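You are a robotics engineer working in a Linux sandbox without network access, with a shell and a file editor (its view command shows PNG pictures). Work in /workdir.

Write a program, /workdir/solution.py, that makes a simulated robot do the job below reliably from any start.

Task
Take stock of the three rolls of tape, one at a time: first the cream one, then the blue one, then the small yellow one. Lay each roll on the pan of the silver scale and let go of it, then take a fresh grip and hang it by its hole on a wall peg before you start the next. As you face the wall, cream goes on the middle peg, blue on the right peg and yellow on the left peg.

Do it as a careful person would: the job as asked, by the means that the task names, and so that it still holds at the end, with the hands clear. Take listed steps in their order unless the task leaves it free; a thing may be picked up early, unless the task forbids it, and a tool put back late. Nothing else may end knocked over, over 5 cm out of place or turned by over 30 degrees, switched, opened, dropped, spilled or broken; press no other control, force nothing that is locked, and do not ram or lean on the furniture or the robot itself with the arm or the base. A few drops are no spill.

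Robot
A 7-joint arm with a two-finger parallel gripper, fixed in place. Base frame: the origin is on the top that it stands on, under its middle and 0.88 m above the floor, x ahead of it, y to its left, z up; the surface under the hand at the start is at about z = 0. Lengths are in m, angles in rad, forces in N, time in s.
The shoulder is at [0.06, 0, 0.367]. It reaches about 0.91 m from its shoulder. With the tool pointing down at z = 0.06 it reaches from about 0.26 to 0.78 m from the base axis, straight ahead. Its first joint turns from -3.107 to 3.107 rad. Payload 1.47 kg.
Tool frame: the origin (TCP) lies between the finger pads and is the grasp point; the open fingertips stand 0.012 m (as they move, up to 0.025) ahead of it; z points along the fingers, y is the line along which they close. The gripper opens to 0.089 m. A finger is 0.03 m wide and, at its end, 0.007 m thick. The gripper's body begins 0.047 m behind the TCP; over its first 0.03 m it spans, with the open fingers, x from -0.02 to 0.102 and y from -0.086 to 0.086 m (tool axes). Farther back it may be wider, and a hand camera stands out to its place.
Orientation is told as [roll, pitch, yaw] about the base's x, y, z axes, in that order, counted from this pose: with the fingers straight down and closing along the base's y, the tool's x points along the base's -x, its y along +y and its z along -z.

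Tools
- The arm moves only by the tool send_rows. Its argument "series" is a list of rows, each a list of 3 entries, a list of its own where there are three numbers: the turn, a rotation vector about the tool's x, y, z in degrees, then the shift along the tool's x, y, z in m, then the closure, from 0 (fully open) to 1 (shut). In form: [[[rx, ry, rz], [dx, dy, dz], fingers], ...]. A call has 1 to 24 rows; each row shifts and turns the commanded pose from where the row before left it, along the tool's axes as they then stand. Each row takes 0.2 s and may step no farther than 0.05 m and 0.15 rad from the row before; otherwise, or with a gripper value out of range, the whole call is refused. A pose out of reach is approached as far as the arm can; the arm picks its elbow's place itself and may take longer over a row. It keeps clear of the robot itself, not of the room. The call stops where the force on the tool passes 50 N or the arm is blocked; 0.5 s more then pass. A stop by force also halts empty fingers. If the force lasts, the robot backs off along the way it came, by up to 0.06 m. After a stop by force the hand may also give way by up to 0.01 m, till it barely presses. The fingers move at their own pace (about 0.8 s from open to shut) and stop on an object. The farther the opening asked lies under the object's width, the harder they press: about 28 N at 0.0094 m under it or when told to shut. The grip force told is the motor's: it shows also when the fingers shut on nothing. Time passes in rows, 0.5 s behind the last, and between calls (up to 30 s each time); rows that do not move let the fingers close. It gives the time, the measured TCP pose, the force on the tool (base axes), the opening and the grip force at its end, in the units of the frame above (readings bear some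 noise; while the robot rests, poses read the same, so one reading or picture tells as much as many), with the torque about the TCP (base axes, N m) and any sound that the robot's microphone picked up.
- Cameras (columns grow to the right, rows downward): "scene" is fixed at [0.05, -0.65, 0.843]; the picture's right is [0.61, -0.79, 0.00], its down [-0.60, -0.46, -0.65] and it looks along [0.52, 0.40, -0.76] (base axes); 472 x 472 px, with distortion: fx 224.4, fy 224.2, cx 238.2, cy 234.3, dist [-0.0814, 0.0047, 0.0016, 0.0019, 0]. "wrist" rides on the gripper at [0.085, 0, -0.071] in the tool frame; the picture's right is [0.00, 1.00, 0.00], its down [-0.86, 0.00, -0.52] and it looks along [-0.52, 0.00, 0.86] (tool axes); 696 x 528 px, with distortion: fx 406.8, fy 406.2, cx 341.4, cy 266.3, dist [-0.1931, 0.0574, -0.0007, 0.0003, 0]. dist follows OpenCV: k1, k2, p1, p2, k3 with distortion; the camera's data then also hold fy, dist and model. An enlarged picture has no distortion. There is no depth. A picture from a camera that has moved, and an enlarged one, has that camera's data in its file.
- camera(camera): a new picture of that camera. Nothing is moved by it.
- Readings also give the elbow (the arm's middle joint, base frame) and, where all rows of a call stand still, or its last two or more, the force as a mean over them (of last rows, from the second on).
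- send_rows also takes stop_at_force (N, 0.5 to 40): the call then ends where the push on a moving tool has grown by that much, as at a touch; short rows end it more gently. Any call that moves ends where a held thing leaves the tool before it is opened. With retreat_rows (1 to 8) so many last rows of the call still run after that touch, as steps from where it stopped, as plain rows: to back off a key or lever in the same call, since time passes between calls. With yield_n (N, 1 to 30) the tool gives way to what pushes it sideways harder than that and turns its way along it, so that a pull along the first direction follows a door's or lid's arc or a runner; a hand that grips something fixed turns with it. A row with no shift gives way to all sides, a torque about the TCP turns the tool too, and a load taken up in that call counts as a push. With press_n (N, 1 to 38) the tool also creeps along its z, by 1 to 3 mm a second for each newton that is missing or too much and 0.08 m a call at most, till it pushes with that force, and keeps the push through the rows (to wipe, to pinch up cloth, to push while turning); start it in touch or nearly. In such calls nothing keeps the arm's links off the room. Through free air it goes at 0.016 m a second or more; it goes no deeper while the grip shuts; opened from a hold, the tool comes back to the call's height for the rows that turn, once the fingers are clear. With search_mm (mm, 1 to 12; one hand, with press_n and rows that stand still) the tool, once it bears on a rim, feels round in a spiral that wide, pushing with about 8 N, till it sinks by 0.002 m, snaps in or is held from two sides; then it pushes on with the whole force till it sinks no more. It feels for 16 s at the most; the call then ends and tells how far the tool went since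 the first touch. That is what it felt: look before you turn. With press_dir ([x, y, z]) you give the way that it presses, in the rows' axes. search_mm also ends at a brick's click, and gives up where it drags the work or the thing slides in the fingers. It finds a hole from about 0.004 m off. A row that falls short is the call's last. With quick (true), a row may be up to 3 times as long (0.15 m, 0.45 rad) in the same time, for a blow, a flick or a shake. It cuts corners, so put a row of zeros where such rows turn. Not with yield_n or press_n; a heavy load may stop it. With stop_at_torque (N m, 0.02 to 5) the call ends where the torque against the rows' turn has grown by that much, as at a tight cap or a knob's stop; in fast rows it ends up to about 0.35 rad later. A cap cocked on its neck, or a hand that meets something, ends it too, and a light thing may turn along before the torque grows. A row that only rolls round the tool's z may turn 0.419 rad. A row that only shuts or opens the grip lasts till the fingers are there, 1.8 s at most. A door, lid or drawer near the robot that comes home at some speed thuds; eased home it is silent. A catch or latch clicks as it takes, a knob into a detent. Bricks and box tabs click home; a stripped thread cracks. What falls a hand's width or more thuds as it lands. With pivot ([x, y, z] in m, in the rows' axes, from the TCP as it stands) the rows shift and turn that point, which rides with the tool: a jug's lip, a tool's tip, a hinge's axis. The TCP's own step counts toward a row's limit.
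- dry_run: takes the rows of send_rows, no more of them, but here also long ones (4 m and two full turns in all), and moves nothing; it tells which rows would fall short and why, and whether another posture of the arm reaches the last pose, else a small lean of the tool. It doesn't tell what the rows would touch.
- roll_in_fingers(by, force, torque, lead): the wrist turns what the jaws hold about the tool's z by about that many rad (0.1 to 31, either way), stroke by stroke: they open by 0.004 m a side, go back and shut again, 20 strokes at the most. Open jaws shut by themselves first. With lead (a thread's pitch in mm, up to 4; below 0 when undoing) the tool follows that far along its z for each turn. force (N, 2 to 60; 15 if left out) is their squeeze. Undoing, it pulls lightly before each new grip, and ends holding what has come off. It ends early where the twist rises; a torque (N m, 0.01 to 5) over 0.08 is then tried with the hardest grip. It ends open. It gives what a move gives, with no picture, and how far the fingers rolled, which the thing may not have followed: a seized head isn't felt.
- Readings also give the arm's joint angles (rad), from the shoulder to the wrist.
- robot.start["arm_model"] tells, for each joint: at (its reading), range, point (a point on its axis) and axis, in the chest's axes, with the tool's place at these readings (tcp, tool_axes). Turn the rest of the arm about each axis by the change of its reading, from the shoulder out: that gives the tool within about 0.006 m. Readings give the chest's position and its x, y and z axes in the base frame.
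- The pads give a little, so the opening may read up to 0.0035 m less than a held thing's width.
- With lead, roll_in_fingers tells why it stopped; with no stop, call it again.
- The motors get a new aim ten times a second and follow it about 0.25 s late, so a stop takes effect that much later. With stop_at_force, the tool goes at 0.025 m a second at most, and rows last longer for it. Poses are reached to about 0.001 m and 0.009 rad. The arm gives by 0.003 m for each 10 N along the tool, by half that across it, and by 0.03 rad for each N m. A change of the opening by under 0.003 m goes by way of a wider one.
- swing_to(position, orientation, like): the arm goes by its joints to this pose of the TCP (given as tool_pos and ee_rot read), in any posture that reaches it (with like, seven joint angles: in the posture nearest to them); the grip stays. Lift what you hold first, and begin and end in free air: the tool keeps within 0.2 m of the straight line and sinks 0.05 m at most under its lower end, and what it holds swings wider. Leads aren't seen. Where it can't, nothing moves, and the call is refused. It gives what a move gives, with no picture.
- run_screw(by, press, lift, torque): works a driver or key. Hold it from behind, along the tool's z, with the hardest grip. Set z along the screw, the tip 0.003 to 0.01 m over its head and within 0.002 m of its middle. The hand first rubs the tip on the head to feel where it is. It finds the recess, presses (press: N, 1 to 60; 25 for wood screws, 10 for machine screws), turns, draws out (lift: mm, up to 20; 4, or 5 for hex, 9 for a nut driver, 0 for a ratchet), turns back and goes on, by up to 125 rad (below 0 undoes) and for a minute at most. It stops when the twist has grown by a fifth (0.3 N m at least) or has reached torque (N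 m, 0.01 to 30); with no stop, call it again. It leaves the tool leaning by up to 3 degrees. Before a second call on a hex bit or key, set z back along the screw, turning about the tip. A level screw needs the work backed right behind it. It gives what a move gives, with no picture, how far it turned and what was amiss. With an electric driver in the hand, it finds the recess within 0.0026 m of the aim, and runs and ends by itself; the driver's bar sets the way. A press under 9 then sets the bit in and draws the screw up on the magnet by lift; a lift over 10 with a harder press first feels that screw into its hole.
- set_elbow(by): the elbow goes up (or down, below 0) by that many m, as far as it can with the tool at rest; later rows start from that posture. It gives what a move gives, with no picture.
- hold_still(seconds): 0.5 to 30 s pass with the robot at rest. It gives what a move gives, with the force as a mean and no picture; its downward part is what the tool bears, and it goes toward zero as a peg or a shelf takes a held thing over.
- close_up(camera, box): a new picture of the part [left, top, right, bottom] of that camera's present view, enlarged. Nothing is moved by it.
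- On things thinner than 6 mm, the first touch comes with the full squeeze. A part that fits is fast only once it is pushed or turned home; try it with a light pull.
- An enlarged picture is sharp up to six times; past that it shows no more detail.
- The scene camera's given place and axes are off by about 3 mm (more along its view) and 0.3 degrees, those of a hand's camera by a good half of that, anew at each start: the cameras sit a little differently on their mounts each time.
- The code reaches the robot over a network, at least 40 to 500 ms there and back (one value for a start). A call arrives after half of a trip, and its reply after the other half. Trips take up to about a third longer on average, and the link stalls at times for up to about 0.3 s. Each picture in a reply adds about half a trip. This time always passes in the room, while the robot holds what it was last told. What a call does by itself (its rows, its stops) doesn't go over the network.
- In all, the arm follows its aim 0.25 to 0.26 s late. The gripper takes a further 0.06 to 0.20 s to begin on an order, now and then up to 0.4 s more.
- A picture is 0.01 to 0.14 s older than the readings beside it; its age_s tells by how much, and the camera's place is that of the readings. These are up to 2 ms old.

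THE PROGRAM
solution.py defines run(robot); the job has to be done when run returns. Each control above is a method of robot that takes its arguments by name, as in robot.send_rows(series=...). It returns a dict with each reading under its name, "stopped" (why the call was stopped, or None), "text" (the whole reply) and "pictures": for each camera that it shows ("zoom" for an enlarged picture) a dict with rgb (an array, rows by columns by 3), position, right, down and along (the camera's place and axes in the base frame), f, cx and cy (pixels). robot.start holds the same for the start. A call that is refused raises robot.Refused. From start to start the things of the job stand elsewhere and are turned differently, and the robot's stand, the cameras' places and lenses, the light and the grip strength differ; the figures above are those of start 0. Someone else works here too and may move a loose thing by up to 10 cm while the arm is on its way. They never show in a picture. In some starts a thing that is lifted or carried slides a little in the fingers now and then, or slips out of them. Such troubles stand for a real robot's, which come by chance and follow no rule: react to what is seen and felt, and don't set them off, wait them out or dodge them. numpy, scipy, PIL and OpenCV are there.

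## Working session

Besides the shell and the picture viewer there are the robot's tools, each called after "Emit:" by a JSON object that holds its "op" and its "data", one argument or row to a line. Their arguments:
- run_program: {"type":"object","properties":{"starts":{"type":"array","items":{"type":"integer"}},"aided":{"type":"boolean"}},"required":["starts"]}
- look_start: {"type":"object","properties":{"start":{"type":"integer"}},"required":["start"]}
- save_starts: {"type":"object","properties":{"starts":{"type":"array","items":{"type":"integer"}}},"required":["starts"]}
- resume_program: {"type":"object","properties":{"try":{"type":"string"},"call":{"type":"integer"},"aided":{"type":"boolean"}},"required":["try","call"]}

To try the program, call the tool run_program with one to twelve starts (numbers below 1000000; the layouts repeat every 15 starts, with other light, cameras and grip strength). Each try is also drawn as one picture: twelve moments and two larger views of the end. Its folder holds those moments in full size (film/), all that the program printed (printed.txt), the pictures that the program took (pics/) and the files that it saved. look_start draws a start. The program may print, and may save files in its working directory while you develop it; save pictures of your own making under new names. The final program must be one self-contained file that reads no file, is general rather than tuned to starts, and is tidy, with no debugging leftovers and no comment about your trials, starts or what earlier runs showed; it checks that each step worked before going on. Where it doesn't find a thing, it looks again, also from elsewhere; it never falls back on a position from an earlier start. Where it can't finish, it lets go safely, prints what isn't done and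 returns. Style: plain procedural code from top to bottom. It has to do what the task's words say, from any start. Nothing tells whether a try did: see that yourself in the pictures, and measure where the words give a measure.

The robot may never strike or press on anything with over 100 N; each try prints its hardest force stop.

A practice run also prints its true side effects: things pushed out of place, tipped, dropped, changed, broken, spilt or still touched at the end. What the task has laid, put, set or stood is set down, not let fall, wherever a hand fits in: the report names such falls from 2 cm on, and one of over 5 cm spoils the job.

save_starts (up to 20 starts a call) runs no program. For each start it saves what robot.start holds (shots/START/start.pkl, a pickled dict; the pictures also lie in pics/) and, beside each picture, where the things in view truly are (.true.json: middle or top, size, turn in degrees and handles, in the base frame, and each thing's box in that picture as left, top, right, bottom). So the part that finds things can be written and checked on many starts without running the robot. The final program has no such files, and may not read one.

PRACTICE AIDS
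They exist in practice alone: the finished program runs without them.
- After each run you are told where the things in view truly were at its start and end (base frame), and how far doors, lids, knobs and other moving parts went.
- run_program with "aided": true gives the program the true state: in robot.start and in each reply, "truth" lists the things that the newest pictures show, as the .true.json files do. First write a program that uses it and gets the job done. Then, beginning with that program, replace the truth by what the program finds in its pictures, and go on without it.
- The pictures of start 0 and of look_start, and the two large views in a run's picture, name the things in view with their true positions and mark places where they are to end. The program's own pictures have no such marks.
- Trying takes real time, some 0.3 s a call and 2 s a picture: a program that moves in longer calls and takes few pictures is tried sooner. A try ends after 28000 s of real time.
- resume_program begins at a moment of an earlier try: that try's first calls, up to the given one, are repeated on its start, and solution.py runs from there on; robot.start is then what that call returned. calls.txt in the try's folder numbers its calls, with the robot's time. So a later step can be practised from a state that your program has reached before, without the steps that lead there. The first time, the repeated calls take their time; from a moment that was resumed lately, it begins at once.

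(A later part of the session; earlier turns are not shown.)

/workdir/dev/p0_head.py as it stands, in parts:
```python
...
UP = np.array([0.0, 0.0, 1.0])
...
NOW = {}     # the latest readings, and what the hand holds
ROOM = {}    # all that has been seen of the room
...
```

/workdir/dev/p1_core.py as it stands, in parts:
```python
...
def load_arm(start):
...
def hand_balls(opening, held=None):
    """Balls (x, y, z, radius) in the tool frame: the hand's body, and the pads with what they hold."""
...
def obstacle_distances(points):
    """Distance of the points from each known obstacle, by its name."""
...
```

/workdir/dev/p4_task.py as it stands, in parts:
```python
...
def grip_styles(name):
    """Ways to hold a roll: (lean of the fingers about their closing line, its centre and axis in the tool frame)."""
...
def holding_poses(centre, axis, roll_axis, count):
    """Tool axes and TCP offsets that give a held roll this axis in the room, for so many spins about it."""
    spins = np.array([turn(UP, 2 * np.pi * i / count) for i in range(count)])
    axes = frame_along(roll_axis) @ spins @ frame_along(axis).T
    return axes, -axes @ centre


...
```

```bash
cd /workdir/dev; cat p4_task.py
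```

```text
# ---------------------------------------------------------------- looking round

def look_round(robot, bearings):
    """Views of the bench from near the robot's own foot, where no wall can be."""
    foot = ARM["points"][0] * [1, 1, 0]
    views = [look_at(robot, foot + 0.40 * level(bearing),
                     [foot + out * level(bearing) + up * UP for out, up in ((0.28, 0.62), (0.24, 0.66), (0.32, 0.58))])
             for bearing in bearings]
    return [view for view in views if view]


def look_down(robot, spot, sides, height):
    """Views of a spot on the bench from above, shifted sideways along the wall."""
    outward = unit((spot - ARM["points"][0]) * [1, 1, 0])
    reach = (spot - ARM["points"][0]) @ outward
    above = spot + outward * (np.clip(reach, 0.30, 0.62) - reach) + height * UP
    above = above + ROOM["out"] * max(0.0, 0.17 - (above @ ROOM["out"] - ROOM["wall"]))
    views = [look_at(robot, spot, [above + side * ROOM["right"] + up * UP + out * ROOM["out"]
                                   for up, out in ((0.0, 0.0), (0.08, 0.06), (0.22, 0.10))]) for side in sides]
    return [view for view in views if view]


def look_at_wall(robot, right, aim, eyes):
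    """A view, in a list, of a place at the pegs' height; eyes are (out from the wall, height)."""
    view = look_at(robot, at_wall(aim, 0.05, 0.42), [at_wall(right, *eye) for eye in eyes])
    return [view] if view else []


def survey_bench(robot):
    """Find the wall, the scale and the rolls, turning farther round as long as something is missing."""
    views = [prepare(robot.start["pictures"]["wrist"])]
    ahead = np.arctan2(*(NOW["place"] - ARM["points"][0])[1::-1])
    away = 1 if ahead > 0 else -1
    for bearings in ([0.5, -0.4, -1.3], [-2.2, 1.4], [0.0, -0.9, -1.8]):
        views += look_round(robot, ahead + away * np.array(bearings))
        find_wall(views)
        update_scale(views, np.zeros(3), 0.8)
        for name in ROLLS:
            if name not in ROOM["rolls"]:
                note_roll(views, name, find_flat_roll(views, name, np.zeros(3), 0.85), FAIR_FIT)
        if "wall" in ROOM and "scale" in ROOM and len(ROOM["rolls"]) == len(ROLLS):
            break
    if "wall" not in ROOM or "scale" not in ROOM:
        return False
    update_clutter(views)
    return True


def survey_pegs(robot):
    """Find the pegs from afar, beginning over the scale, then measure them from close by."""
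    views, row = [], None
    for shifts in ([-0.12, 0.12], [0.35, -0.35], [0.0, 0.55, -0.55]):
        for right in ROOM["scale"][0] @ ROOM["right"] + np.array(shifts):
            views += look_at_wall(robot, right, right, ((0.35, 0.68), (0.30, 0.63), (0.26, 0.62), (0.40, 0.73)))
        row = find_pegs(views) if len(views) > 1 else None
        if row is not None:
            break
    else:
        return False
    ROOM["pegs"] = list(peg_feet(row))
    for eye, aim in ((1.4, 0.8), (0.4, 0.6), (-0.4, -0.6), (-1.4, -0.8)):
        views += look_at_wall(robot, row[0] + eye * row[3], row[0] + aim * row[3],
                              ((0.26, 0.59), (0.22, 0.58), (0.30, 0.63), (0.26, 0.48), (0.35, 0.68)))
    row = fit_pegs(views, row)
    if row is None:
        return False
    ROOM["pegs"] = list(peg_feet(row))
    update_clutter(views)
    return True


def in_view(views, point):
    return any(sample(view["free"], project(view, point[None]))[0] > 0 for view in views)


def locate_scale(robot):
    """Measure the scale anew from above, from more sides if need be."""
    views = []
    for sides, height in (((-0.1, 0.1), 0.45), ((0.22, -0.22), 0.55)):
        views += look_down(robot, ROOM["scale"][0], sides, height)
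        if views and update_scale(views, ROOM["scale"][0], 0.13):
            return True
    return False


def measure_roll(robot, name, spot):
    """Look at a spot from two sides and note how the roll lies there, and what has moved beside it."""
    views = look_down(robot, spot * [1, 1, 0], (-0.08, 0.08), 0.32)
    if len(views) < 2:
        return False
    if in_view(views, ROOM["scale"][0]) and not scale_in_place(views):
        locate_scale(robot)
    fit = find_flat_roll(views, name, spot, 0.14)
    if fit is not None and update_bin(views, fit[0]):
        fit = fit_roll(views, name, fit[0] + BIN_FLOOR * UP, UP, 0.003 * np.eye(3)[:2])
    if fit is not None:
        leaning = fit_roll(views, name, *fit[:2], 0.005 * np.eye(3), 0.12 * np.eye(3)[:2])
        dbg("flat %.2f leaning %.2f" % (fit[2], leaning[2]), (leaning[0] - fit[0]).round(4), leaning[1].round(2))  # DBG
        fit = leaning if leaning[2] > fit[2] + 0.04 and leaning[1] @ UP < np.cos(0.09) else fit
    if not note_roll(views, name, fit, FAIR_FIT):
        return False
    for other, (centre, _) in list(ROOM["rolls"].items()):
        if other != name and centre[2] < 0.1 and in_view(views, centre):
            note_roll(views, other, find_flat_roll(views, other, centre, 0.13), GOOD_FIT)
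    update_clutter(views)
    return True


def locate_roll(robot, name):
    """Look at the roll where it was last seen; failing that, search the bench for it."""
    if name in ROOM["rolls"] and measure_roll(robot, name, ROOM["rolls"][name][0]):
        return True
    ROOM["rolls"].pop(name, None)
    middle = ROOM["pegs"][1] @ ROOM["right"]
    for right, out in ((0.0, 0.3), (0.25, 0.25), (-0.3, 0.25), (0.2, 0.5), (-0.2, 0.5)):
        spot = at_wall(middle + right, out, 0.0)
        views = look_down(robot, spot, (-0.1, 0.1), 0.5)
        fit = find_flat_roll(views, name, spot, 0.35)
        dbg("search", name, fit)  # DBG
        if fit is not None and fit[2] > POOR_FIT and measure_roll(robot, name, fit[0]):
            return True
    return False


# ---------------------------------------------------------------- planning grips and releases

def try_steps(steps, joints, index):
    """Take postures through the steps of the candidates they belong to; a cost for each, infinite if it fails.

    A step gives all candidates' tool places and axes, the opening, what is held and what that may touch.
    """
    costs = np.full(len(index), np.inf)
    left, room, strain = np.arange(len(index)), np.full(len(index), np.inf), np.zeros(len(index))
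    for places, axes, opening, held, touching in steps:
        if len(left):
            joints, reached = solve_joints(places[index[left]], axes[index[left]], joints, rounds=12)
            room = np.minimum(room, clearance(joints, opening, held, touching))
            strain = np.maximum(strain, awkwardness(joints))
            keep = reached & (room > LEAST_ROOM)
            left, joints, room, strain = left[keep], joints[keep], room[keep], strain[keep]
    costs[left] = strain + 70 * np.maximum(0.028 - room, 0)
    return costs


def rank_moves(steps, costs, held):
    """The best candidates as moves, best first: each with its cost, first posture, load, places and steps."""
    joints, index = postures(*steps[0][:2])
    total = np.asarray(costs)[index] + distance_to_go(joints) + try_steps(steps, joints, index)
    order = np.argsort(total)[:np.isfinite(total).sum()]
    order = order[np.sort(np.unique(index[order], return_index=True)[1])][:8]
    return [{"cost": total[k], "joints": joints[k], "held": held,
             "places": np.array([step[0][i] for step in steps]), "axes": steps[0][1][i],
             "steps": [(places[[i]], axes[[i]], *rest) for places, axes, *rest in steps]}
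            for k, i in zip(order, index[order])]


def open_width(name):
    return min(grip_width(name) + 0.024, WIDE_OPEN)


def grip_styles(name):
    """Ways to hold a roll: (lean of the fingers about their closing line, its centre and axis in the tool frame)."""
    size, width = ROLLS[name], grip_width(name)
    offset = size["outer"] - width / 2
    styles = []
    for lean in np.radians([0, -15, 15, -30, 30, -45]):
        axis = turn([0, 1, 0], lean) @ -UP
        pad = (fingertip(width) - 0.008) * UP
        depth = 0.004 + 0.015 * abs(np.sin(lean)) + 0.008 * np.cos(lean) - size["thick"] / 2
        styles += [(lean, pad - depth * axis + [0, side, 0], axis) for side in sorted({-offset, offset})]
    return styles


def holding_poses(centre, axis, roll_axis, count):
    """Tool axes and TCP offsets that give a held roll this axis in the room, for so many spins about it."""
    spins = np.array([turn(UP, 2 * np.pi * i / count) for i in range(count)])
    axes = frame_along(roll_axis) @ spins @ frame_along(axis).T
    return axes, -axes @ centre


def hanging_moves(held, tilts, swivels, spins):
    """Ranked ways to thread the held roll on its peg: in front, at the hook, threaded, resting, free, withdrawn."""
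    name, centre, axis = held
    size, peg = ROLLS[name], ("peg", ROLLS[name]["peg"])
    _, bend, tip = peg_points(ROOM["pegs"][size["peg"]])
    places, axes, costs = [], [], []
    for tilt, swivel, depth in itertools.product(np.radians(tilts), np.radians(swivels), (0.038, 0.024)):
        facing = turn(UP, swivel) @ (np.cos(tilt) * ROOM["out"] + np.sin(tilt) * UP)
        hook, threaded = (bend + tip) / 2, bend - depth * ROOM["out"] + 0.002 * UP
        drop = size["hole"] * np.cos(tilt) - PEG_RADIUS - size["thick"] / 2 * abs(np.sin(tilt))
        resting = threaded - (0.002 + drop) * UP
        way = np.array([hook + 0.055 * facing, hook, threaded] + [resting + out * facing for out in (0, 0.04, 0.10)])
        turns, offsets = holding_poses(centre, axis, facing, spins)
        places.append(way[:, None] + offsets)
        axes.append(turns)
        costs += [1.3 * abs(tilt) + 2.0 * abs(swivel) - 20 * depth] * spins
    places, axes = np.concatenate(places, 1), np.concatenate(axes)
    shut, opened = grip_width(name), open_width(name)
    loads = [(shut, held, ()), (shut, None, ()), (shut, held, (peg,))] + [(opened, None, ())] * 3
    return rank_moves([(place, axes, *load) for place, load in zip(places, loads)], costs, held)


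def gripping_moves(name, to_hang, variety):
    """Ranked grips on a roll (steps from over it down to it), fit for hanging it if need be; variety shuffles the ranks."""
    place, facing = ROOM["rolls"][name]
    touching = ("bench", "low things", name) + (("scale",) if floor_at(place) else ())
    rises = np.linspace(HOVER * facing, 0, 3)
    if in_bin(place):
        rises = np.linspace(2 * HOVER * UP + 0.35 * (ROOM["bin"][0] - place) * [1, 1, 0], 0, 7)
    pads, moves = hand_balls(open_width(name))[1], []
    for lean, centre, axis in grip_styles(name):
        cost = 1.2 * abs(lean)
        if to_hang:
            hangs = hanging_moves((name, centre, axis), [0, 15], [0], 12)
            cost += hangs[0]["cost"] if hangs else 12
        axes, offsets = holding_poses(centre, axis, facing, 24)
        lowest = (place + offsets) @ UP + (axes[:, 2] @ pads[:, :3].T - pads[:, 3]).min(1)
        costs = cost + 600 * np.maximum(0.002 - lowest, 0) + RANDOM.uniform(0, variety, len(axes))
        steps = [(place + offsets + rise, axes, open_width(name), None, touching) for rise in rises]
        moves += rank_moves(steps, costs, (name, centre, axis))
    return sorted(moves, key=lambda move: move["cost"])


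def laying_moves(spots, costs):
    """Ranked ways to lay the held roll flat on one of these spots: over it, on it, released."""
    name, centre, axis = NOW["held"]
    axes, offsets = holding_poses(centre, axis, UP, 24)
    places = (spots[:, None] + ROLLS[name]["thick"] / 2 * UP + offsets).reshape(-1, 3)
    axes = np.tile(axes, (len(spots), 1, 1))
    touching = ("bench", "low things") + (("scale",) if floor_at(spots[0]) else ())
    steps = [(places + rise * UP, axes, grip_width(name), NOW["held"], touching) for rise in (HOVER, 0)]
    return rank_moves(steps + [(places, axes, open_width(name), None, touching)], np.repeat(costs, 24), NOW["held"])


def can_finish(robot, move):
    """Whether the arm, as it stands, has the room and the reach for the move's steps."""
    if not np.isfinite(try_steps(move["steps"], NOW["joints"][None], np.zeros(1, int))[0]):
        dbg("no room after all")  # DBG
        return False
    text = robot.dry_run(series=rows_through(move["places"], [move["axes"]] * len(move["places"])))["text"]
    dbg("dry run:", text) if "every row" not in text else None  # DBG
    return "every row is in reach" in text


def begin_move(robot, moves):
    """Go to the start of the best of these moves that the arm can carry out, and return it."""
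    for move in moves[:8]:
        if travel(robot, move["joints"]) and can_finish(robot, move):
            dbg("move", [m is move for m in moves].index(True), "of", len(moves), "cost %.2f" % move["cost"], NOW["joints"].round(2).tolist(), "room %.3f" % clearance(NOW["joints"], NOW["opening"], NOW["held"])[0])  # DBG
            return move
    dbg("no move of", len(moves)) if not load_lost() else None  # DBG
    return None


# ---------------------------------------------------------------- handling a roll

def check_load(robot):
    """Measure how the roll now sits in the fingers; returns the view, or None if it isn't seen in them."""
    name = NOW["held"][0]
    view = snapshot(robot)
    close = [dict(view, layers=np.dstack([view["colour"], free_of(view, finger_solids())]))]
    x, y, z = NOW["axes"].T
    fits = [fit_roll(close, name, *held_pose(), [0.004 * x, 0.0015 * y, 0.004 * z], [0.02 * x, 0.07 * y])]
    while len(fits) < 6 and max(fit[2] for fit in fits) < GOOD_FIT:
        fits.append(fit_roll(close, name, *held_pose(), [0.009 * x, 0.002 * y, 0.009 * z], [0.04 * x, 0.25 * y]))
    centre, axis, score = max(fits, key=lambda fit: fit[2])
    dbg("load", name, "%.2f" % score, len(fits), "shift", (1000 * ((centre - NOW["place"]) @ NOW["axes"] - NOW["held"][1])).round(1), "axis", (axis @ NOW["axes"]).round(3), NOW["held"][2].round(3), NOW["opening"])  # DBG
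    if score < POOR_FIT:
        note(robot.hold_still(seconds=0.5))
        return None
    NOW["held"] = (name, (centre - NOW["place"]) @ NOW["axes"], axis @ NOW["axes"])
    view["rolls"][name] = (centre, axis)
    return view


def lower_to_touch(robot, place, axes):
    """Lower the held roll to where it should come to rest, slowly at the end; True once it is borne."""
    if move_straight(robot, place + 0.007 * UP, axes, guard=4):
        move_straight(robot, place - 0.009 * UP, axes, step=0.0008, guard=2)
    dbg("lowered", (1000 * (NOW["place"] - place)).round(1), NOW["stopped"] and NOW["stopped"][:40])  # DBG
    return bool(NOW["stopped"]) and not load_lost() and NOW["place"][2] < place[2] + 0.010


def let_go(robot):
    """Open the fingers, and note the roll where they left it."""
    name = NOW["held"][0]
    ROOM["rolls"][name] = held_pose()
    NOW["held"] = None
    set_fingers(robot, open_width(name))


def pick_up(robot, name, to_hang, variety):
    """Grip the roll, looking at it again from just above and once more in the fingers, and lift it."""
    set_fingers(robot, open_width(name))
    planned, facing = ROOM["rolls"][name]
    move = begin_move(robot, gripping_moves(name, to_hang, variety))
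    if move is None:
        return False
    views = [snapshot(robot)]
    if not note_roll(views, name, fit_roll(views, name, planned, facing, 0.003 * np.eye(3)[:2]), POOR_FIT):
        return False
    shift = ROOM["rolls"][name][0] - planned
    over, *_, place = move["places"] + shift
    dbg("grip", name, place.round(3), move["held"][1].round(3), move["held"][2].round(2), "shift", shift.round(4))  # DBG
    if np.linalg.norm(shift) > 0.008:
        return False
    if move_straight(robot, over, move["axes"]) and move_straight(robot, place, move["axes"], guard=5):
        set_fingers(robot, grip_width(name) - 0.016)
        NOW["held"] = move["held"]
        gripped = abs(NOW["opening"] - grip_width(name)) < 0.007 and check_load(robot)
        if gripped and np.linalg.norm(NOW["held"][1] - move["held"][1]) < 0.009:
            del ROOM["rolls"][name]
            move_straight(robot, over + 0.02 * UP, move["axes"])
            return not load_lost()
        dbg("BAD GRIP", NOW["opening"])  # DBG
        let_go(robot)
    move_straight(robot, over, move["axes"])
    return False


def lay_down(robot, move):
    """From the start of a laying move, lower the roll till it is borne, let go and draw back."""
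    place = move["places"][1] + move["axes"] @ (move["held"][1] - NOW["held"][1])
    borne = move_straight(robot, place + HOVER * UP, move["axes"]) and lower_to_touch(robot, place, move["axes"])
    if borne:
        let_go(robot)
    if not load_lost():
        move_straight(robot, place + (HOVER + 0.02) * UP, move["axes"])
    return borne


def lay_on_pan(robot, name):
    """Lay the held roll on the pan, let go, draw back and wait; True if it is then seen lying there."""
    shifts = np.vstack([np.zeros(3), circle(np.zeros(3), UP, 0.6 * (PAN_HALF - ROLLS[name]["outer"]), 6)])
    for _ in range(5):
        move = begin_move(robot, laying_moves(pan_middle() + shifts, [0.0] + [0.8] * 6))
        view = move and check_load(robot)
        if not view:
            return False
        if not scale_in_place([view]):
            noted = pan_middle()
            if not locate_scale(robot):
                return False
            if np.linalg.norm(pan_middle() - noted) > 0.006 or not begin_move(robot, [move]):
                continue
        if NOW["held"][2] @ move["held"][2] > np.cos(0.05):
            break
    else:
        return False
    if not lay_down(robot, move):
        return False
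    note(robot.hold_still(seconds=2))
    views = [snapshot(robot)]
    centre = np.r_[ROOM["rolls"][name][0][:2], SCALE_TOP + ROLLS[name]["thick"] / 2]
    fit = fit_roll(views, name, centre, UP, 0.004 * np.eye(3)[:2])
    if not note_roll(views, name, fit, POOR_FIT) and not measure_roll(robot, name, pan_middle()):
        return False
    return (scale_in_place(views) or locate_scale(robot)) and lies_on_pan(name)


def put_aside(robot):
    """Lay a roll that can't be taken further on a free part of the bench."""
    rights = ROOM["pegs"][1] @ ROOM["right"] + RANDOM.uniform(-0.25, 0.25, (300, 1))
    spots = at_wall(rights, RANDOM.uniform(0.15, 0.55, (300, 1)), 0.0)
    room = np.min([distance for key, distance in obstacle_distances(spots + 0.015 * UP).items()
                   if key not in ("bench", "low things")], axis=0)
    room = np.minimum(room, np.linalg.norm(spots[:, :2] - PLATE_MIDDLE[:2], axis=1) - 0.22)
    costs = np.linalg.norm(spots - pan_middle(), axis=1) - 10 * np.minimum(room, 0.11)
    best = np.argsort(costs)[:8]
    move = begin_move(robot, laying_moves(spots[best], costs[best]))
    dbg("PUT ASIDE", move and move["places"][1].round(3))  # DBG
    if move:
        check_load(robot)
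        if not load_lost():
            lay_down(robot, move)


def set_straight_down(robot):
    """The last resort: lower the held roll where it is until something bears it, let go and draw back."""
    place, axes = NOW["place"], NOW["axes"]
    move_straight(robot, place * [1, 1, 0], axes, guard=3)
    if NOW["stopped"] and not load_lost():
        let_go(robot)
    move_straight(robot, place, axes, guard=10)


def seen_hanging(views, name):
    """Whether the views show the roll hanging with its peg through the hole; notes its pose if so."""
    size = ROLLS[name]
    root, bend, _ = peg_points(ROOM["pegs"][size["peg"]])
    guesses = [bend - depth * ROOM["out"] - (size["hole"] - PEG_RADIUS) * UP for depth in (0.015, 0.035, 0.06)]
    shifts, tilts = [0.003 * ROOM["right"], 0.008 * ROOM["out"], 0.003 * UP], [0.06 * ROOM["right"], 0.15 * UP]
    fit = max((fit_roll(views, name, guess, ROOM["out"], shifts, tilts) for guess in guesses), key=lambda fit: fit[2])
    right, out, up = (fit[0] - root) @ np.column_stack([ROOM["right"], ROOM["out"], UP])
    dbg("hanging", name, "%.2f" % fit[2], np.round([right, out, up], 4), fit[1].round(2))  # DBG
    threaded = np.hypot(right, up) < size["hole"] + 0.004 and 0 < out < PEG_LINE[2, 0]
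    return threaded and note_roll(views, name, fit, POOR_FIT)


def on_its_peg(robot, name):
    """Look at the roll's peg, from a second side too if the first view doesn't show the roll on it."""
    foot = ROOM["pegs"][ROLLS[name]["peg"]]
    for side in (-0.06, 0.06):
        eyes = [foot + side * ROOM["right"] + out * ROOM["out"] + up * UP
                for out, up in ((0.27, 0.06), (0.25, 0.14), (0.32, 0.2))]
        view = look_at(robot, foot + 0.05 * ROOM["out"] - 0.03 * UP, eyes)
        if view and seen_hanging([view], name):
            return True
    return False


def hang_up(robot, name):
    """Thread the held roll on its peg, lower it till the peg bears it, let go; True if it is then seen hanging."""
    for _ in range(5):
        move = begin_move(robot, hanging_moves(NOW["held"], [0, 12, 24], [-12, 0, 12], 16))
        if move is None or check_load(robot) is None:
            return False
        shift = move["axes"] @ (move["held"][1] - NOW["held"][1])
        if np.linalg.norm(shift) < 0.006 and NOW["held"][2] @ move["held"][2] > np.cos(0.08):
            break
    else:
        return False
    front, hook, threaded, resting, _, withdrawn = move["places"] + shift
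    axes = move["axes"]
    dbg("hang", name, "axis", held_pose()[1].round(2), "tool x", axes[:, 0].round(2), "z", axes[:, 2].round(2))  # DBG
    way_back = [front]
    for place in (front, hook, threaded):
        if not move_straight(robot, place, axes, guard=5) or load_lost():
            break
        way_back.append(place)
    borne = len(way_back) == 4 and lower_to_touch(robot, resting, axes)
    if not borne and not load_lost():
        dbg("HANG ABORTED", len(way_back))  # DBG
        for place in reversed(way_back):
            if not move_straight(robot, place, axes, guard=10):
                break
        if not load_lost():
            return False
    let_go(robot)
    move_straight(robot, NOW["place"] + withdrawn - resting, axes, guard=6)
    return seen_hanging([snapshot(robot)], name) or on_its_peg(robot, name)


def free_the_hand(robot):
    """After a step that failed, lay aside what is still held or note where it slipped out; True once that is done."""
    for _ in range(3):
        if NOW["held"] and not load_lost():
            put_aside(robot)
    if NOW["held"] and not load_lost():
        set_straight_down(robot)
    if load_lost():
        name = NOW["held"][0]
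        dbg("SLIPPED", name, held_pose()[0].round(3))  # DBG
        let_go(robot)
        ROOM["rolls"][name] = (ROOM["rolls"][name][0] * [1, 1, 0] + ROLLS[name]["thick"] / 2 * UP, UP)
    return not NOW["held"]


def take_stock(robot, name):
    """Weigh and hang one roll, taking it up again after any mishap; returns what is left undone, if anything."""
    weighed = just_laid = False
    for attempt in range(14):
        DBG["tag"] = name; dbg("==", name, "weighed" if weighed else "")  # DBG
        if not just_laid and not locate_roll(robot, name):
            return None if weighed and on_its_peg(robot, name) else "was not found"
        dbg_room("room_%s_%d" % (name, weighed))  # DBG
        just_laid = False
        if pick_up(robot, name, to_hang=weighed, variety=0.4 * (attempt - weighed)):
            if not weighed:
                weighed = just_laid = lay_on_pan(robot, name)
            elif hang_up(robot, name):
                return None
        if not free_the_hand(robot):
            return "could not be set down and is still in the hand"
    return "is weighed but not on its peg" if weighed else "is neither weighed nor hung"


def run(robot):
    load_arm(robot.start)
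    note(robot.start)
    NOW.update(held=None, closure=0.0)
    ROOM.clear()
    ROOM.update(rolls={})
    dbg_start(robot.start); DBG["tag"] = "survey"  # DBG
    if not survey_bench(robot) or not survey_pegs(robot):
        print("Not done: no roll is weighed or hung, as the wall, the scale or the pegs were not found.")
        return
    for done, name in enumerate(ROLLS):
        trouble = take_stock(robot, name)
        if trouble:
            print(f"Not done: the {name} roll {trouble}. Not begun: {', '.join(list(ROLLS)[done + 1:]) or 'none'}.")
            return
    DBG["tag"] = "end"  # DBG
    set_fingers(robot, WIDE_OPEN)
    for name in reversed(ROLLS):
        if not on_its_peg(robot, name):
            print(f"Not done: the {name} roll is not seen on its peg.")
```

```bash
cd /workdir; ls; cat dev/rep.py; cat dev/inj.py; cat dev/dbg.py; cat dev/t27.py
```

```text
__pycache__
dev
dev_bak1
dev_bak2
dev_bak3
pics
runs
shots
solution.py
start0
import sys,glob,re,numpy as np
for d in sorted(glob.glob('/workdir/runs/%s_*'%sys.argv[1])):
    L=open(d+'/log.txt').read().split('\n');t=[l for l in L if l.startswith('  t ')][-1].split()[1]
    low=[l for l in L if l.startswith('lowered')]
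    z=[re.search(r'\[(.*?)\]',l)[1].split()[2] for l in low]
    ev=[l[:int(sys.argv[2]) if len(sys.argv)>2 else 34].strip() for l in L if re.match('refused|off plan|no way|no move|no room|BAD|SLIPPED|PUT|HANG|search|dry',l)]
    ev=[e[:7] if e.startswith('refused') else e for e in ev]
    cam=[l[13:] for l in L if l.startswith('camera error')][0]
    sc=[float(m[1]) for l in L for m in [re.match(r'(?:roll cream .*\), |hanging cream |load cream )([0-9.]+)',l)] if m]
    fs=[l for l in L if l.startswith('  t ') and 'stopped in' in l and 'force' in l]
    print(d[14:],t,cam,'low',' '.join(z),'| picks',sum(l.startswith('==') for l in L),'touch',len(fs),'scale',sum(l.startswith('scale [') for l in L),'cream>=%.2f'%min(sc),'|',ev,open(d+'/printed.txt').read().strip())


# ---- practice only: leave each roll in an awkward place once, then let the normal program recover
_pick_up, _done = pick_up, set()
def _truth(robot):
    r = robot.camera(camera="scene")
    dbg("TRUTH", [(t["name"], t.get("centre"), {k: v for k, v in t.items() if k in ("tilt", "tilted", "size")}) for t in (r.get("truth") or {}).get("things", []) if "tape" in t["name"]] if isinstance(r.get("truth"), dict) else [(t["name"], t.get("centre")) for t in r.get("truth", []) if "tape" in t["name"]])
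def pick_up(robot, name, to_hang, variety):
    ok = _pick_up(robot, name, to_hang, variety)
    if not ok or (name, to_hang) in _done:
        return ok
    _done.add((name, to_hang))
    if MODE == "edge" and not to_hang:
        middle, axes = ROOM["scale"]
        side = -np.sign(axes[:, 1] @ ROOM["out"])
        for k in (0.15, 0.3):
            spots = np.array([middle + s * axes[:, 1] * (SCALE_HALF[1] + k * ROLLS[name]["outer"]) - 0.02 * axes[:, 0] for s in (-side, side)] + [middle - axes[:, 0] * (SCALE_HALF[0] + k * ROLLS[name]["outer"])]) + 0.02 * UP
            spots = np.array([p for p in spots if p @ ROOM["out"] - ROOM["wall"] < 0.53])
            move = begin_move(robot, laying_moves(spots, RANDOM.random(len(spots))))
            if move:
                move_straight(robot, move["places"][1], move["axes"], guard=4)
                let_go(robot); dbg("INJECT edge", name, ROOM["rolls"][name][0])
                move_straight(robot, move["places"][0], move["axes"]); _truth(robot)
                return False
        return ok
    if MODE == "edge" and to_hang:
        begin_move(robot, hanging_moves(NOW["held"], [0, 12, 24], [-12, 0, 12], 16)); dbg("INJECT aside")
        return False
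    if MODE == "bin" and to_hang == (_rng.random() < 0.5) or MODE == "bin" and to_hang and name not in _done:
        if name in _done:
            return ok
        _done.add(name)
        for _ in range(4):
            middle = _bins[_rng.integers(len(_bins))]
            free = BIN_HALF - ROLLS[name]["outer"] - 0.008
            spot = middle + _rng.uniform(-1, 1) * free[0] * ROOM["out"] + _rng.uniform(-1, 1) * free[1] * ROOM["right"] + 0.128 * UP
            move = begin_move(robot, laying_moves(spot[None], [0.0]))
            if move:
                move_straight(robot, move["places"][1] - 0.02 * UP, move["axes"], guard=4)
                let_go(robot); note(robot.hold_still(seconds=2)); dbg("INJECT bin", name, ROOM["rolls"][name][0].round(3), middle.round(3)); _truth(robot)
                move_straight(robot, move["places"][0], move["axes"])
                return False
    if MODE == "peg" and to_hang:
        move = begin_move(robot, hanging_moves(NOW["held"], [0, 12, 24], [-12, 0, 12], 16))
        if move:
            front, hook = move["places"][:2]
            move_straight(robot, hook + unit(front - hook) * (ROLLS[name]["thick"] / 2 + 0.005), move["axes"], guard=5)
            let_go(robot); note(robot.hold_still(seconds=2)); dbg("INJECT peg", name, ROOM["rolls"][name][0]); _truth(robot)
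            move_straight(robot, front + unit(front - hook) * 0.04, move["axes"], guard=5)
            return False
    return ok
_rng, _bins, _survey_pegs = np.random.default_rng(), [], survey_pegs
def survey_pegs(robot):
    ok = _survey_pegs(robot)
    spot = at_wall(ROOM["pegs"][0] @ ROOM["right"], 0.22, 0)
    views = look_down(robot, spot, (-0.1, 0.1), 0.6)
    grid = plane_points(spot + 0.05 * UP, 0.4, 0.005)
    paints = np.all([bin_paints(sample(v["colour"], project(v, grid))) for v in views], 0)
    for paint in paints:
        if paint.sum() > 200 and update_bin(views, grid[paint].mean(0)):
            _bins.append(ROOM.pop("bin")[0])
    return ok
_take_stock = take_stock
def take_stock(robot, name):
    trouble = _take_stock(robot, name)
    if trouble:
        print("practice:", name, trouble)
        ROOM["rolls"].pop(name, None)
DBG = {"n": 0, "tag": "", "all": True, "keys": {'stopped', 'text', 't', 'tool_pos', 'ee_rot', 'wrist_force', 'moment', 'grip_width', 'grip_force', 'joint angles', 'elbow', "joints allow a turn about the tool's z of", 'chest position', 'chest axes', 'pictures', 'truth', 'arm_model'}}
def dbg_save(picture):
    import pickle
    DBG["n"] += 1
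    p = dict(picture); p["jpg"] = cv2.imencode(".png", p.pop("rgb"))[1]
    pickle.dump({"pic": p, "now": dict(NOW), "tag": DBG["tag"], "room": {k: v for k, v in ROOM.items() if k not in ("clutter", "solid", "wood")}}, open("v%03d.pkl" % DBG["n"], "wb"))
    dbg(" pic", DBG["n"])
def dbg(*a):
    with open("log.txt", "a") as f:
        print(*a, file=f)
def dbg_start(st):
    import pickle
    pickle.dump({k: v for k, v in st.items() if k != 'pictures'}, open('st.pkl', 'wb'))
    dbg_save(st["pictures"]["wrist"])
def dbg_room(name):
    import pickle, gzip
    pickle.dump((ROOM, NOW), gzip.open(name + '.pkl.gz', 'wb', 1))
from env import *
V=begin('../runs/016_start117')
mid=np.array([0.38,-0.467,0]);v=V[27]
# colour along a vertical line on the front face, and the rim from above
for x in (-.04,0,.04):
    z=np.arange(0.04,0.1,0.002);P=mid+np.c_[z*0+x,z*0+.1175,z]
    c=sample(v['colour'],project(v,P));print(x,z[np.argmax(c[:,1]<0.5)],c[0].round(2))
for name,p in (('floor',[0,-.03,.004]),('green',[.2,0,.004]),('sidewall',[.08,0,.05])):
    print(name,[sample(V[n]['colour'],project(V[n],mid+np.array([p])))[0].round(2) for n in (1,24,25,27)])
def bin_dist(P,front):
    half=np.array([.083,.1175]);t=0.004
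    boxes=[([s*(half[0]-t/2),0,.05],[t/2,half[1],.05]) for s in (-1,1)]+[([0,-half[1]+.005,.05],[half[0],.005,.05]),([0,half[1]-t/2,front/2],[half[0],t/2,front/2])]
    return np.min([box_distance(P-m,np.array(h)) for m,h in boxes],0)
for name in ('blue','yellow'):
  R=ROLLS[name]['outer']
  for front in (0.1,0.07):
    out=[]
    for y in np.linspace(-.1175+.005+R,.1175-.004-R,7):
        row=[]
        for x in np.linspace(0,.079-R,4):
            best=-1
            for lean,centre,axis in grip_styles(name):
                axes,off=holding_poses(centre,axis,UP,24)
                B=np.vstack(hand_balls(open_width(name)))
                P=np.array([x,y,.004+ROLLS[name]['thick']/2])+off[:,None]+B[:,:3]@axes.transpose(0,2,1)
                d=np.min([(bin_dist(P+h*UP,front)-B[:,3]).min(1) for h in (0,.02,.04,.06,.08)],0)
                best=max(best,d.max())
            row.append(best*1000)
        out.append(row)
    print(name,front);print(np.round(out).T)
```

```bash
cd /workdir; grep -v '^  t \| pic ' runs/017_start45/log.txt | cut -c1-200 | head -60; grep -n -B6 'BAD GRIP' runs/017_start41/log.txt | cut -c1-200 | head -40
```

```text
camera error [2.  2.1 0.1] 0.5
sides [(1.05, 0.64, np.float64(-0.586), np.float64(0.111))]
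scale [ 0.1589 -0.4595  0.018 ] 89.8 1.9 [np.float32(0.004720989), np.float32(0.062347054)]
roll cream (array([ 0.1877, -0.2588,  0.0125]), array([0., 0., 1.]), 0.67)
roll blue (array([ 0.1284, -0.7426,  0.0125]), array([0., 0., 1.]), 0.81)
roll yellow (array([ 0.0187, -0.2017,  0.0095]), array([0., 0., 1.]), 0.71)
pegs [0.4518 0.0058 0.4383 0.2001] [[0.028 0.059 0.058]]
pegs [0.4516 0.0053 0.4387 0.2009] [[0.065 0.062 0.065]]
bin [[ 0.4115 -0.1605  0.    ]] 0.2 deg 0.40
bin [[ 0.4117 -0.3612  0.    ]] -0.2 deg 0.38
== cream 
scale there? 1.84 1.84
flat 0.71 leaning 0.70 [ 0.0004  0.0001 -0.0012] [-0.05 -0.01  1.  ]
roll cream (array([ 0.188 , -0.2593,  0.0125]), array([0., 0., 1.]), 0.71)
roll yellow (array([ 0.0193, -0.2024,  0.0095]), array([0., 0., 1.]), 0.77)
move 0 of 95 cost 0.46 [-1.14, 0.06, -0.1, 2.83, 0.02, 0.26, -0.48] room 0.039
roll cream (array([ 0.188 , -0.2606,  0.0125]), array([0., 0., 1.]), 0.58)
grip cream [ 0.156 -0.293  0.029] [ 0.    -0.045  0.016] [ 0.  0. -1.] shift [-0.     -0.0014  0.    ]
load cream 0.61 1 shift [-0.3  1.   0.7] axis [-0.008  0.002 -1.   ] [ 0.  0. -1.] 0.02
move 0 of 8 cost 0.33 [-1.29, 0.29, -0.15, 2.37, 0.09, 0.5, 0.32] room 0.053
load cream 0.58 1 shift [ 0.9 -0.1  0.3] axis [-0.011  0.007 -1.   ] [-0.008  0.002 -1.   ] 0.02
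scale there? 1.04 1.15
lowered [ 0.4  0.1 -0.2] stopped in row 11: the force on the tool
roll cream (array([ 0.1605, -0.4406,  0.0305]), array([0., 0., 1.]), 0.65)
scale there? 1.38 1.90
scale [ 0.1588 -0.4612  0.018 ] 89.7 1.88 [None, np.float32(0.069618456)]
== cream weighed
move 0 of 96 cost 2.35 [-1.18, 0.47, -0.29, 2.06, 0.2, 0.9, -0.03] room 0.052
roll cream (array([ 0.1608, -0.4404,  0.0305]), array([0., 0., 1.]), 0.63)
grip cream [ 0.115 -0.445  0.05 ] [ 0.001 -0.045  0.02 ] [-0.26  0.   -0.97] shift [0.0003 0.0003 0.    ]
load cream 0.61 1 shift [ 1.2  0.4 -0.8] axis [-0.261  0.007 -0.965] [-0.259  0.    -0.966] 0.0206
move 0 of 8 cost 0.22 [-0.9, 0.22, -0.09, 2.03, 0.11, 1.15, 0.26] room 0.082
INJECT bin cream [ 0.362 -0.343  0.121] [ 0.412 -0.361  0.   ]
TRUTH [('masking tape', [0.334, -0.343, 0.045]), ('masking tape', [0.128, -0.744, 0.013]), ('insulating tape', [0.019, -0.202, 0.01])]
== cream weighed
bin [[ 0.4104 -0.3594  0.    ]] -0.2 deg 0.32
flat 0.39 leaning 0.40 [ 0.0007  0.0006 -0.0027] [ 0.11 -0.08  0.99]
roll cream (array([ 0.3192, -0.3425,  0.0165]), array([0., 0., 1.]), 0.39)
search cream (array([ 0.35028077, -0.34411471,  0.0125    ]), array([0., 0., 1.]), np.float64(0.39264223650199553))
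bin [[ 0.4105 -0.3622  0.    ]] 0.6 deg 0.33
flat 0.35 leaning 0.38 [-0.0001 -0.0008  0.004 ] [-0.13  0.15  0.98]
roll cream (array([ 0.3377, -0.3463,  0.0165]), array([0., 0., 1.]), 0.35)
search cream (array([ 0.33789516, -0.33996346,  0.0125    ]), array([0., 0., 1.]), np.float64(0.4019466468719299))
scale there? 1.74 1.77
bin [[ 0.4116 -0.3613  0.    ]] 1.3 deg 0.32
flat 0.32 leaning 0.36 [-0.0002 -0.008  -0.0042] [-0.14 -0.02  0.99]
roll cream (array([ 0.3212, -0.3334,  0.0165]), array([0., 0., 1.]), 0.32)
search cream (array([0.4263639 , 0.11919358, 0.0125    ]), array([0., 0., 1.]), np.float64(0.24346313227417865))
search cream (array([ 0.18186919, -0.53827117,  0.0305    ]), array([0., 0., 1.]), np.float64(0.17540145500075924))
search cream (array([ 0.34859925, -0.34532406,  0.0125    ]), array([0., 0., 1.]), np.float64(0.3552375132200714))
scale there? 1.64 1.68
bin [[ 0.4119 -0.3604  0.    ]] 1.3 deg 0.30
flat 0.37 leaning 0.44 [-0.0029 -0.0004  0.0123] [0.5  0.09 0.86]
roll cream (array([ 0.3337, -0.3432,  0.0288]), array([0.5 , 0.09, 0.86]), 0.44)
move 0 of 12 cost 3.44 [-0.94, 0.42, 0.17, 1.83, -0.28, 1.39, -2.07] room 0.012
roll cream (array([ 0.3333, -0.3464,  0.0288]), array([0.5 , 0.09, 0.86]), 0.52)
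grip cream [ 0.303 -0.344  0.068] [-0.001  0.045  0.02 ] [ 0.26  0.   -0.97] shift [-0.0004 -0.0032  0.    ]
load cream 0.66 2 shift [  2.   -1.7 -19.7] axis [ 0.14  -0.022 -0.99 ] [ 0.259  0.    -0.966] 0.0197
BAD GRIP 0.0197
== cream weighed
98-  t 92.1 [0.3065, -0.4645, 0.1764] 0.0453 [0.6, -0.5, -0.7]  
99-  t 98.3 [0.3093, -0.4541, 0.035] 0.0453 [0.0, 0.9, -0.8]  
100-  t 99.5 [0.3093, -0.4543, 0.0351] 0.0202 [0.1, -0.6, 0.6]  ['mean force']
101- pic 20
102-load cream 0.02 6 shift [ 5.1  0.4 -0.2] axis [-0.239  0.005 -0.971] [-0.259  0.    -0.966] 0.0202
103-  t 101.4 [0.3092, -0.4542, 0.0351] 0.0202 [0.3, 0.0, 0.9]  ['mean force']
104:BAD GRIP 0.0202
```

```bash
cd /workdir; cat dev/env.py dev/show.py; for s in 41 47 50; do grep -v '^  t \| pic ' runs/017_start$s/log.txt | grep -A12 'INJECT bin yellow' | cut -c1-220; done
```

```text
from u import start,truth,sheet,dumps,loadpic
import pickle,glob,os,time
exec(''.join(open(f).read() for f in ['p0_head.py','dbg.py','p1_core.py','p2_pic.py','p3_see.py','p4_task.py'] if os.path.exists(f)))
np.set_printoptions(precision=4,suppress=True,linewidth=160)
def begin(run):
    ROOM.clear();ROOM['rolls']={};NOW.clear();load_arm(pickle.load(open(run+'/st.pkl','rb')))
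    out=[]
    for d in dumps(run):
        NOW.update(d['now']);v=prepare(d['pic']);v['tag']=d['tag'];v['now']=d['now'];v['room']=d['room'];out.append(v)
    return out
def gridlines(im,step,col=(0,255,0)):
    im=im.copy();c=im.shape[0]//2
    for k in range(c%step,im.shape[0],step):
        im[k,::3]=col if k!=c else (255,0,0);im[::3,k]=col if k!=c else (255,0,0)
    return im
import sys
from env import *
ims=[]
for spec in sys.argv[1:]:
    run,ns=spec.split(':');D=dumps('../runs/'+run)
    for n in ns.split(','):
        im=D[int(n)-1]['pic']['rgb'].copy();cv2.putText(im,run+' '+n,(5,20),0,.7,(255,0,255),2);ims.append(im)
sheet(ims,3,'/tmp/a.png',size=520)
INJECT bin yellow [ 0.319 -0.373  0.116] [ 0.327 -0.448  0.   ]
TRUTH [('masking tape', [0.2, -0.528, 0.406]), ('masking tape', [0.0, -0.53, 0.405]), ('insulating tape', [0.318, -0.376, 0.014])]
== yellow 
scale there? 1.73 1.84
bin [[ 0.3324 -0.4425  0.    ]] 0.6 deg 0.44
flat 0.85 leaning 0.85 [0.     0.0001 0.0011] [-0.   -0.01  1.  ]
roll yellow (array([ 0.3205, -0.3745,  0.0135]), array([0., 0., 1.]), 0.85)
no move of 0
== yellow 
scale there? 1.77 1.84
bin [[ 0.3321 -0.4433  0.    ]] 0.8 deg 0.45
flat 0.85 leaning 0.85 [0.     0.0001 0.0012] [-0.   -0.02  1.  ]
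roll yellow (array([ 0.3204, -0.3749,  0.0135]), array([0., 0., 1.]), 0.85)
INJECT bin yellow [ 0.486 -0.39   0.117] [ 0.53  -0.466  0.   ]
TRUTH [('masking tape', [0.2, -0.514, 0.405]), ('masking tape', [0.0, -0.527, 0.406]), ('insulating tape', [0.487, -0.39, 0.014])]
== yellow weighed
bin [[ 0.5291 -0.462   0.    ]] -0.1 deg 0.32
flat 0.82 leaning 0.83 [ 0.     -0.      0.0022] [ 0.   -0.01  1.  ]
roll yellow (array([ 0.4874, -0.3901,  0.0135]), array([0., 0., 1.]), 0.82)
no move of 0
== yellow weighed
scale there? 1.56 1.92
scale [ 0.2281 -0.2133  0.018 ] -0.1 1.74 [np.float32(0.002024779), np.float32(0.058744296)]
bin [[ 0.5279 -0.4621  0.    ]] -0.2 deg 0.32
flat 0.83 leaning 0.83 [-0.      0.      0.0001] [-0.01 -0.    1.  ]
roll yellow (array([ 0.4873, -0.3909,  0.0135]), array([0., 0., 1.]), 0.83)
INJECT bin yellow [0.428 0.347 0.117] [0.46  0.412 0.   ]
TRUTH [('masking tape', [0.45, 0.516, 0.406]), ('masking tape', [0.649, 0.516, 0.406]), ('insulating tape', [0.43, 0.347, 0.014])]
== yellow 
scale there? 1.73 1.75
bin [[0.461  0.4139 0.    ]] 0.8 deg 0.36
flat 0.87 leaning 0.87 [-0.     -0.      0.0006] [0.   0.01 1.  ]
roll yellow (array([0.4296, 0.3461, 0.0135]), array([0., 0., 1.]), 0.87)
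no move of 0
== yellow 
scale there? 1.60 1.71
bin [[0.4614 0.4128 0.    ]] 0.3 deg 0.38
flat 0.87 leaning 0.87 [-0.     -0.0001  0.0005] [-0.    0.01  1.  ]
roll yellow (array([0.4294, 0.3459, 0.0135]), array([0., 0., 1.]), 0.87)
```

```bash
cd /workdir/dev; for s in 41 45 47 50; do grep -B4 'BAD GRIP' ../runs/017_start$s/log.txt | grep -v '^  t' | cut -c1-150; done; python3 show.py 017_start41:17,18,19,20,21,22
```

```text
 pic 20
load cream 0.02 6 shift [ 5.1  0.4 -0.2] axis [-0.239  0.005 -0.971] [-0.259  0.    -0.966] 0.0202
BAD GRIP 0.0202
 pic 42
load cream 0.66 2 shift [  2.   -1.7 -19.7] axis [ 0.14  -0.022 -0.99 ] [ 0.259  0.    -0.966] 0.0197
BAD GRIP 0.0197
 pic 24
load cream 0.04 6 shift [22.5  0.6  0.1] axis [ 0.162  0.015 -0.987] [ 0.  0. -1.] 0.0187
BAD GRIP 0.0187
 pic 20
load cream 0.03 6 shift [-7.4  0.6  5.5] axis [-0.192 -0.008 -0.981] [-0.259  0.    -0.966] 0.021
BAD GRIP 0.021
```

View /tmp/a.png

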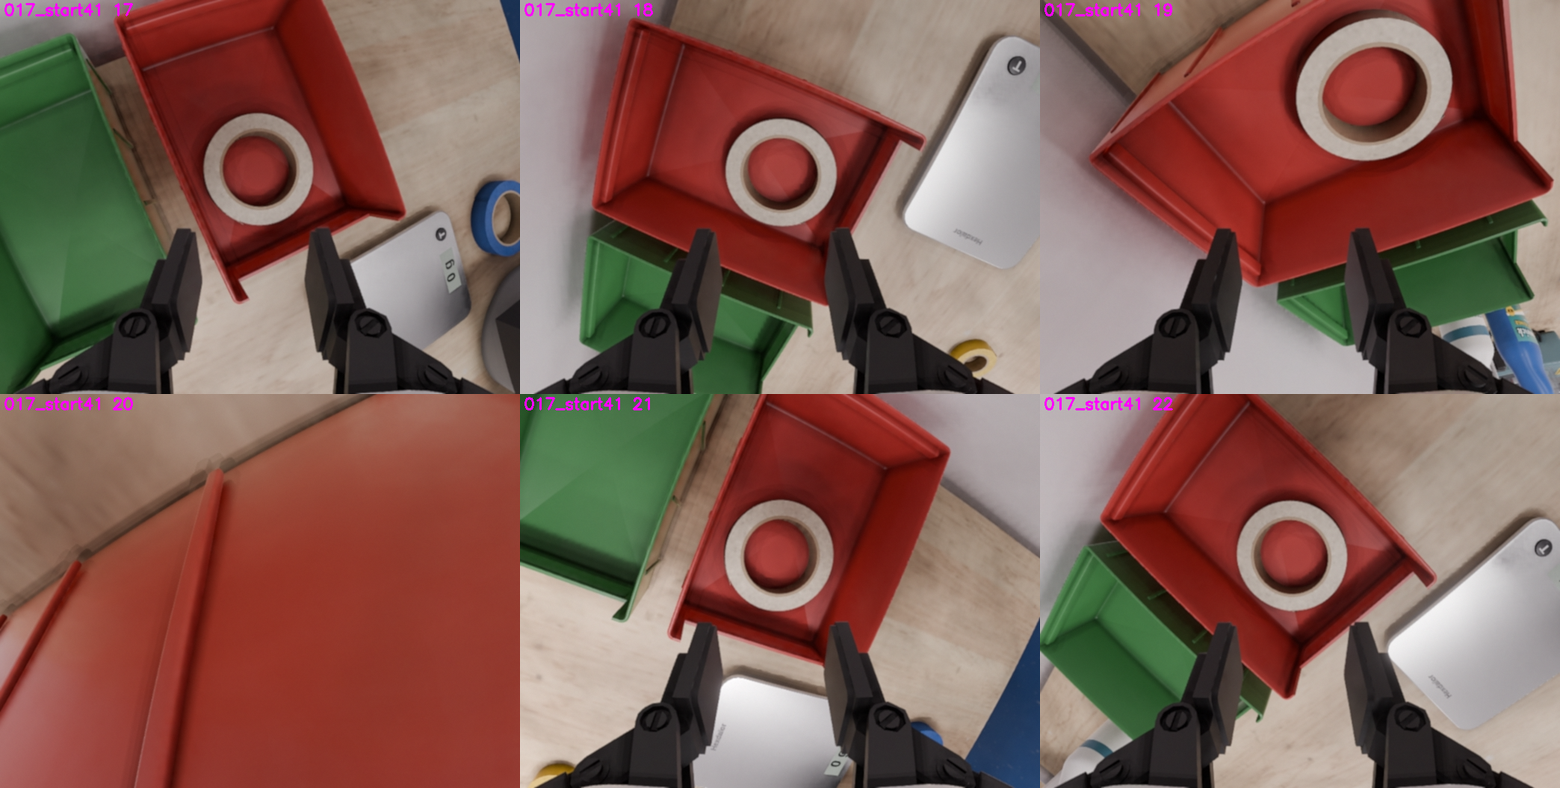

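```bash
cd /workdir/dev; cat > t31.py <<'E'
from env import *
import gzip
for s,f in ((41,'room_yellow_0'),(47,'room_yellow_1'),(50,'room_yellow_0')):
    run='../runs/017_start%d'%s
    load_arm(pickle.load(open(run+'/st.pkl','rb')))
    R,N=pickle.load(gzip.open(run+'/'+f+'.pkl.gz'));ROOM.clear();ROOM.update(R);NOW.clear();NOW.update(N)
    name='yellow';place=ROOM['rolls'][name][0]
    print(s,((place-ROOM['bin'][0])@ROOM['bin'][1]).round(3))
    for op in (0.086,0.078,0.072):
        best=[]
        for lean,centre,axis in grip_styles(name):
            axes,off=holding_poses(centre,axis,UP,48)
            B=np.vstack(hand_balls(op))
            P=place+off[:,None]+B[:,:3]@axes.transpose(0,2,1)
            D=obstacle_distances(P)
            b=(D['bin']-B[:,3]).min(1);c=(D['clutter']-B[:,3]).min(1)
            k=b.argmax();best.append((round(np.degrees(lean)),round(b[k]*1000,1),round(c[k]*1000),B[(D['bin']-B[:,3])[k].argmin(),:3].round(3).tolist()))
        print(op,best)
E
python3 t31.py
```

```text
41 [0.069 0.01  0.014]
0.086 [(0, np.float64(-1.7), 52, [-0.008, -0.054, -0.031]), (-15, np.float64(4.2), 61, [0.011, 0.046, 0.009]), (15, np.float64(3.5), 50, [0.087, 0.0, -0.076]), (-30, np.float64(-4.2), 38, [-0.045, 0.012, -0.115]), (30, np.float64(-5.7), 51, [0.011, -0.046, -0.004]), (-45, np.float64(-8.2), 44, [0.0, 0.072, -0.068])]
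0.078 [(0, np.float64(-0.8), 77, [0.0, -0.069, -0.065]), (-15, np.float64(6.0), 64, [0.011, 0.042, 0.012]), (15, np.float64(4.0), 61, [0.0, 0.069, -0.065]), (-30, np.float64(-2.9), 54, [0.0, -0.069, -0.065]), (30, np.float64(-2.9), 54, [0.0, 0.069, -0.065]), (-45, np.float64(-4.9), 47, [0.0, 0.069, -0.065])]
0.072 [(0, np.float64(0.3), 61, [-0.008, -0.047, -0.026]), (-15, np.float64(7.5), 66, [0.011, 0.04, 0.014]), (15, np.float64(5.7), 63, [0.0, 0.067, -0.063]), (-30, np.float64(-0.6), 54, [0.0, 0.067, -0.063]), (30, np.float64(-0.6), 54, [0.0, -0.067, -0.063]), (-45, np.float64(-2.5), 49, [0.0, 0.067, -0.063])]
47 [0.069 0.041 0.014]
0.086 [(0, np.float64(-5.7), -16, [0.0, 0.046, 0.009]), (-15, np.float64(-6.0), 18, [0.011, 0.046, 0.009]), (15, np.float64(-6.0), 36, [-0.011, -0.046, 0.009]), (-30, np.float64(-2.6), 37, [0.011, 0.046, 0.009]), (30, np.float64(-2.6), 37, [-0.011, -0.046, 0.009]), (-45, np.float64(-2.3), 39, [-0.045, 0.012, -0.115])]
0.078 [(0, np.float64(-4.5), 17, [-0.008, -0.05, -0.028]), (-15, np.float64(-2.9), 18, [0.011, 0.042, 0.012]), (15, np.float64(-2.9), 37, [-0.011, -0.042, 0.012]), (-30, np.float64(-0.3), 38, [0.011, 0.042, 0.012]), (30, np.float64(-0.3), 38, [-0.011, -0.042, 0.012]), (-45, np.float64(-2.3), 35, [0.011, -0.042, 0.012])]
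0.072 [(0, np.float64(-6.5), 17, [-0.008, -0.047, -0.026]), (-15, np.float64(-1.0), 18, [0.008, 0.047, -0.026]), (15, np.float64(-1.0), 38, [-0.008, -0.047, -0.026]), (-30, np.float64(0.9), 38, [0.011, -0.04, 0.014]), (30, np.float64(0.9), 38, [-0.011, 0.04, 0.014]), (-45, np.float64(-1.1), 35, [0.011, -0.04, 0.014])]
50 [ 0.064 -0.032  0.014]
0.086 [(0, np.float64(-2.2), 33, [-0.011, 0.046, 0.009]), (-15, np.float64(1.6), 26, [0.011, -0.046, 0.009]), (15, np.float64(1.6), 41, [-0.011, 0.046, 0.009]), (-30, np.float64(3.3), 43, [0.011, 0.046, 0.009]), (30, np.float64(3.3), 43, [-0.011, -0.046, 0.009]), (-45, np.float64(1.5), 41, [0.011, 0.046, 0.009])]
0.078 [(0, np.float64(-4.3), 33, [-0.008, 0.05, -0.028]), (-15, np.float64(3.8), 26, [0.0, 0.065, -0.045]), (15, np.float64(3.8), 42, [0.0, -0.065, -0.045]), (-30, np.float64(5.1), 45, [0.011, 0.042, 0.012]), (30, np.float64(4.9), 45, [0.087, 0.0, -0.076]), (-45, np.float64(3.5), 43, [0.011, 0.042, 0.012])]
0.072 [(0, np.float64(-4.5), 33, [-0.008, 0.047, -0.026]), (-15, np.float64(5.2), 26, [0.008, -0.047, -0.026]), (15, np.float64(4.5), 44, [0.087, 0.0, -0.076]), (-30, np.float64(6.8), 54, [-0.045, -0.012, -0.115]), (30, np.float64(4.9), 46, [0.087, 0.0, -0.076]), (-45, np.float64(4.2), 45, [0.0, -0.02, -0.128])]
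```

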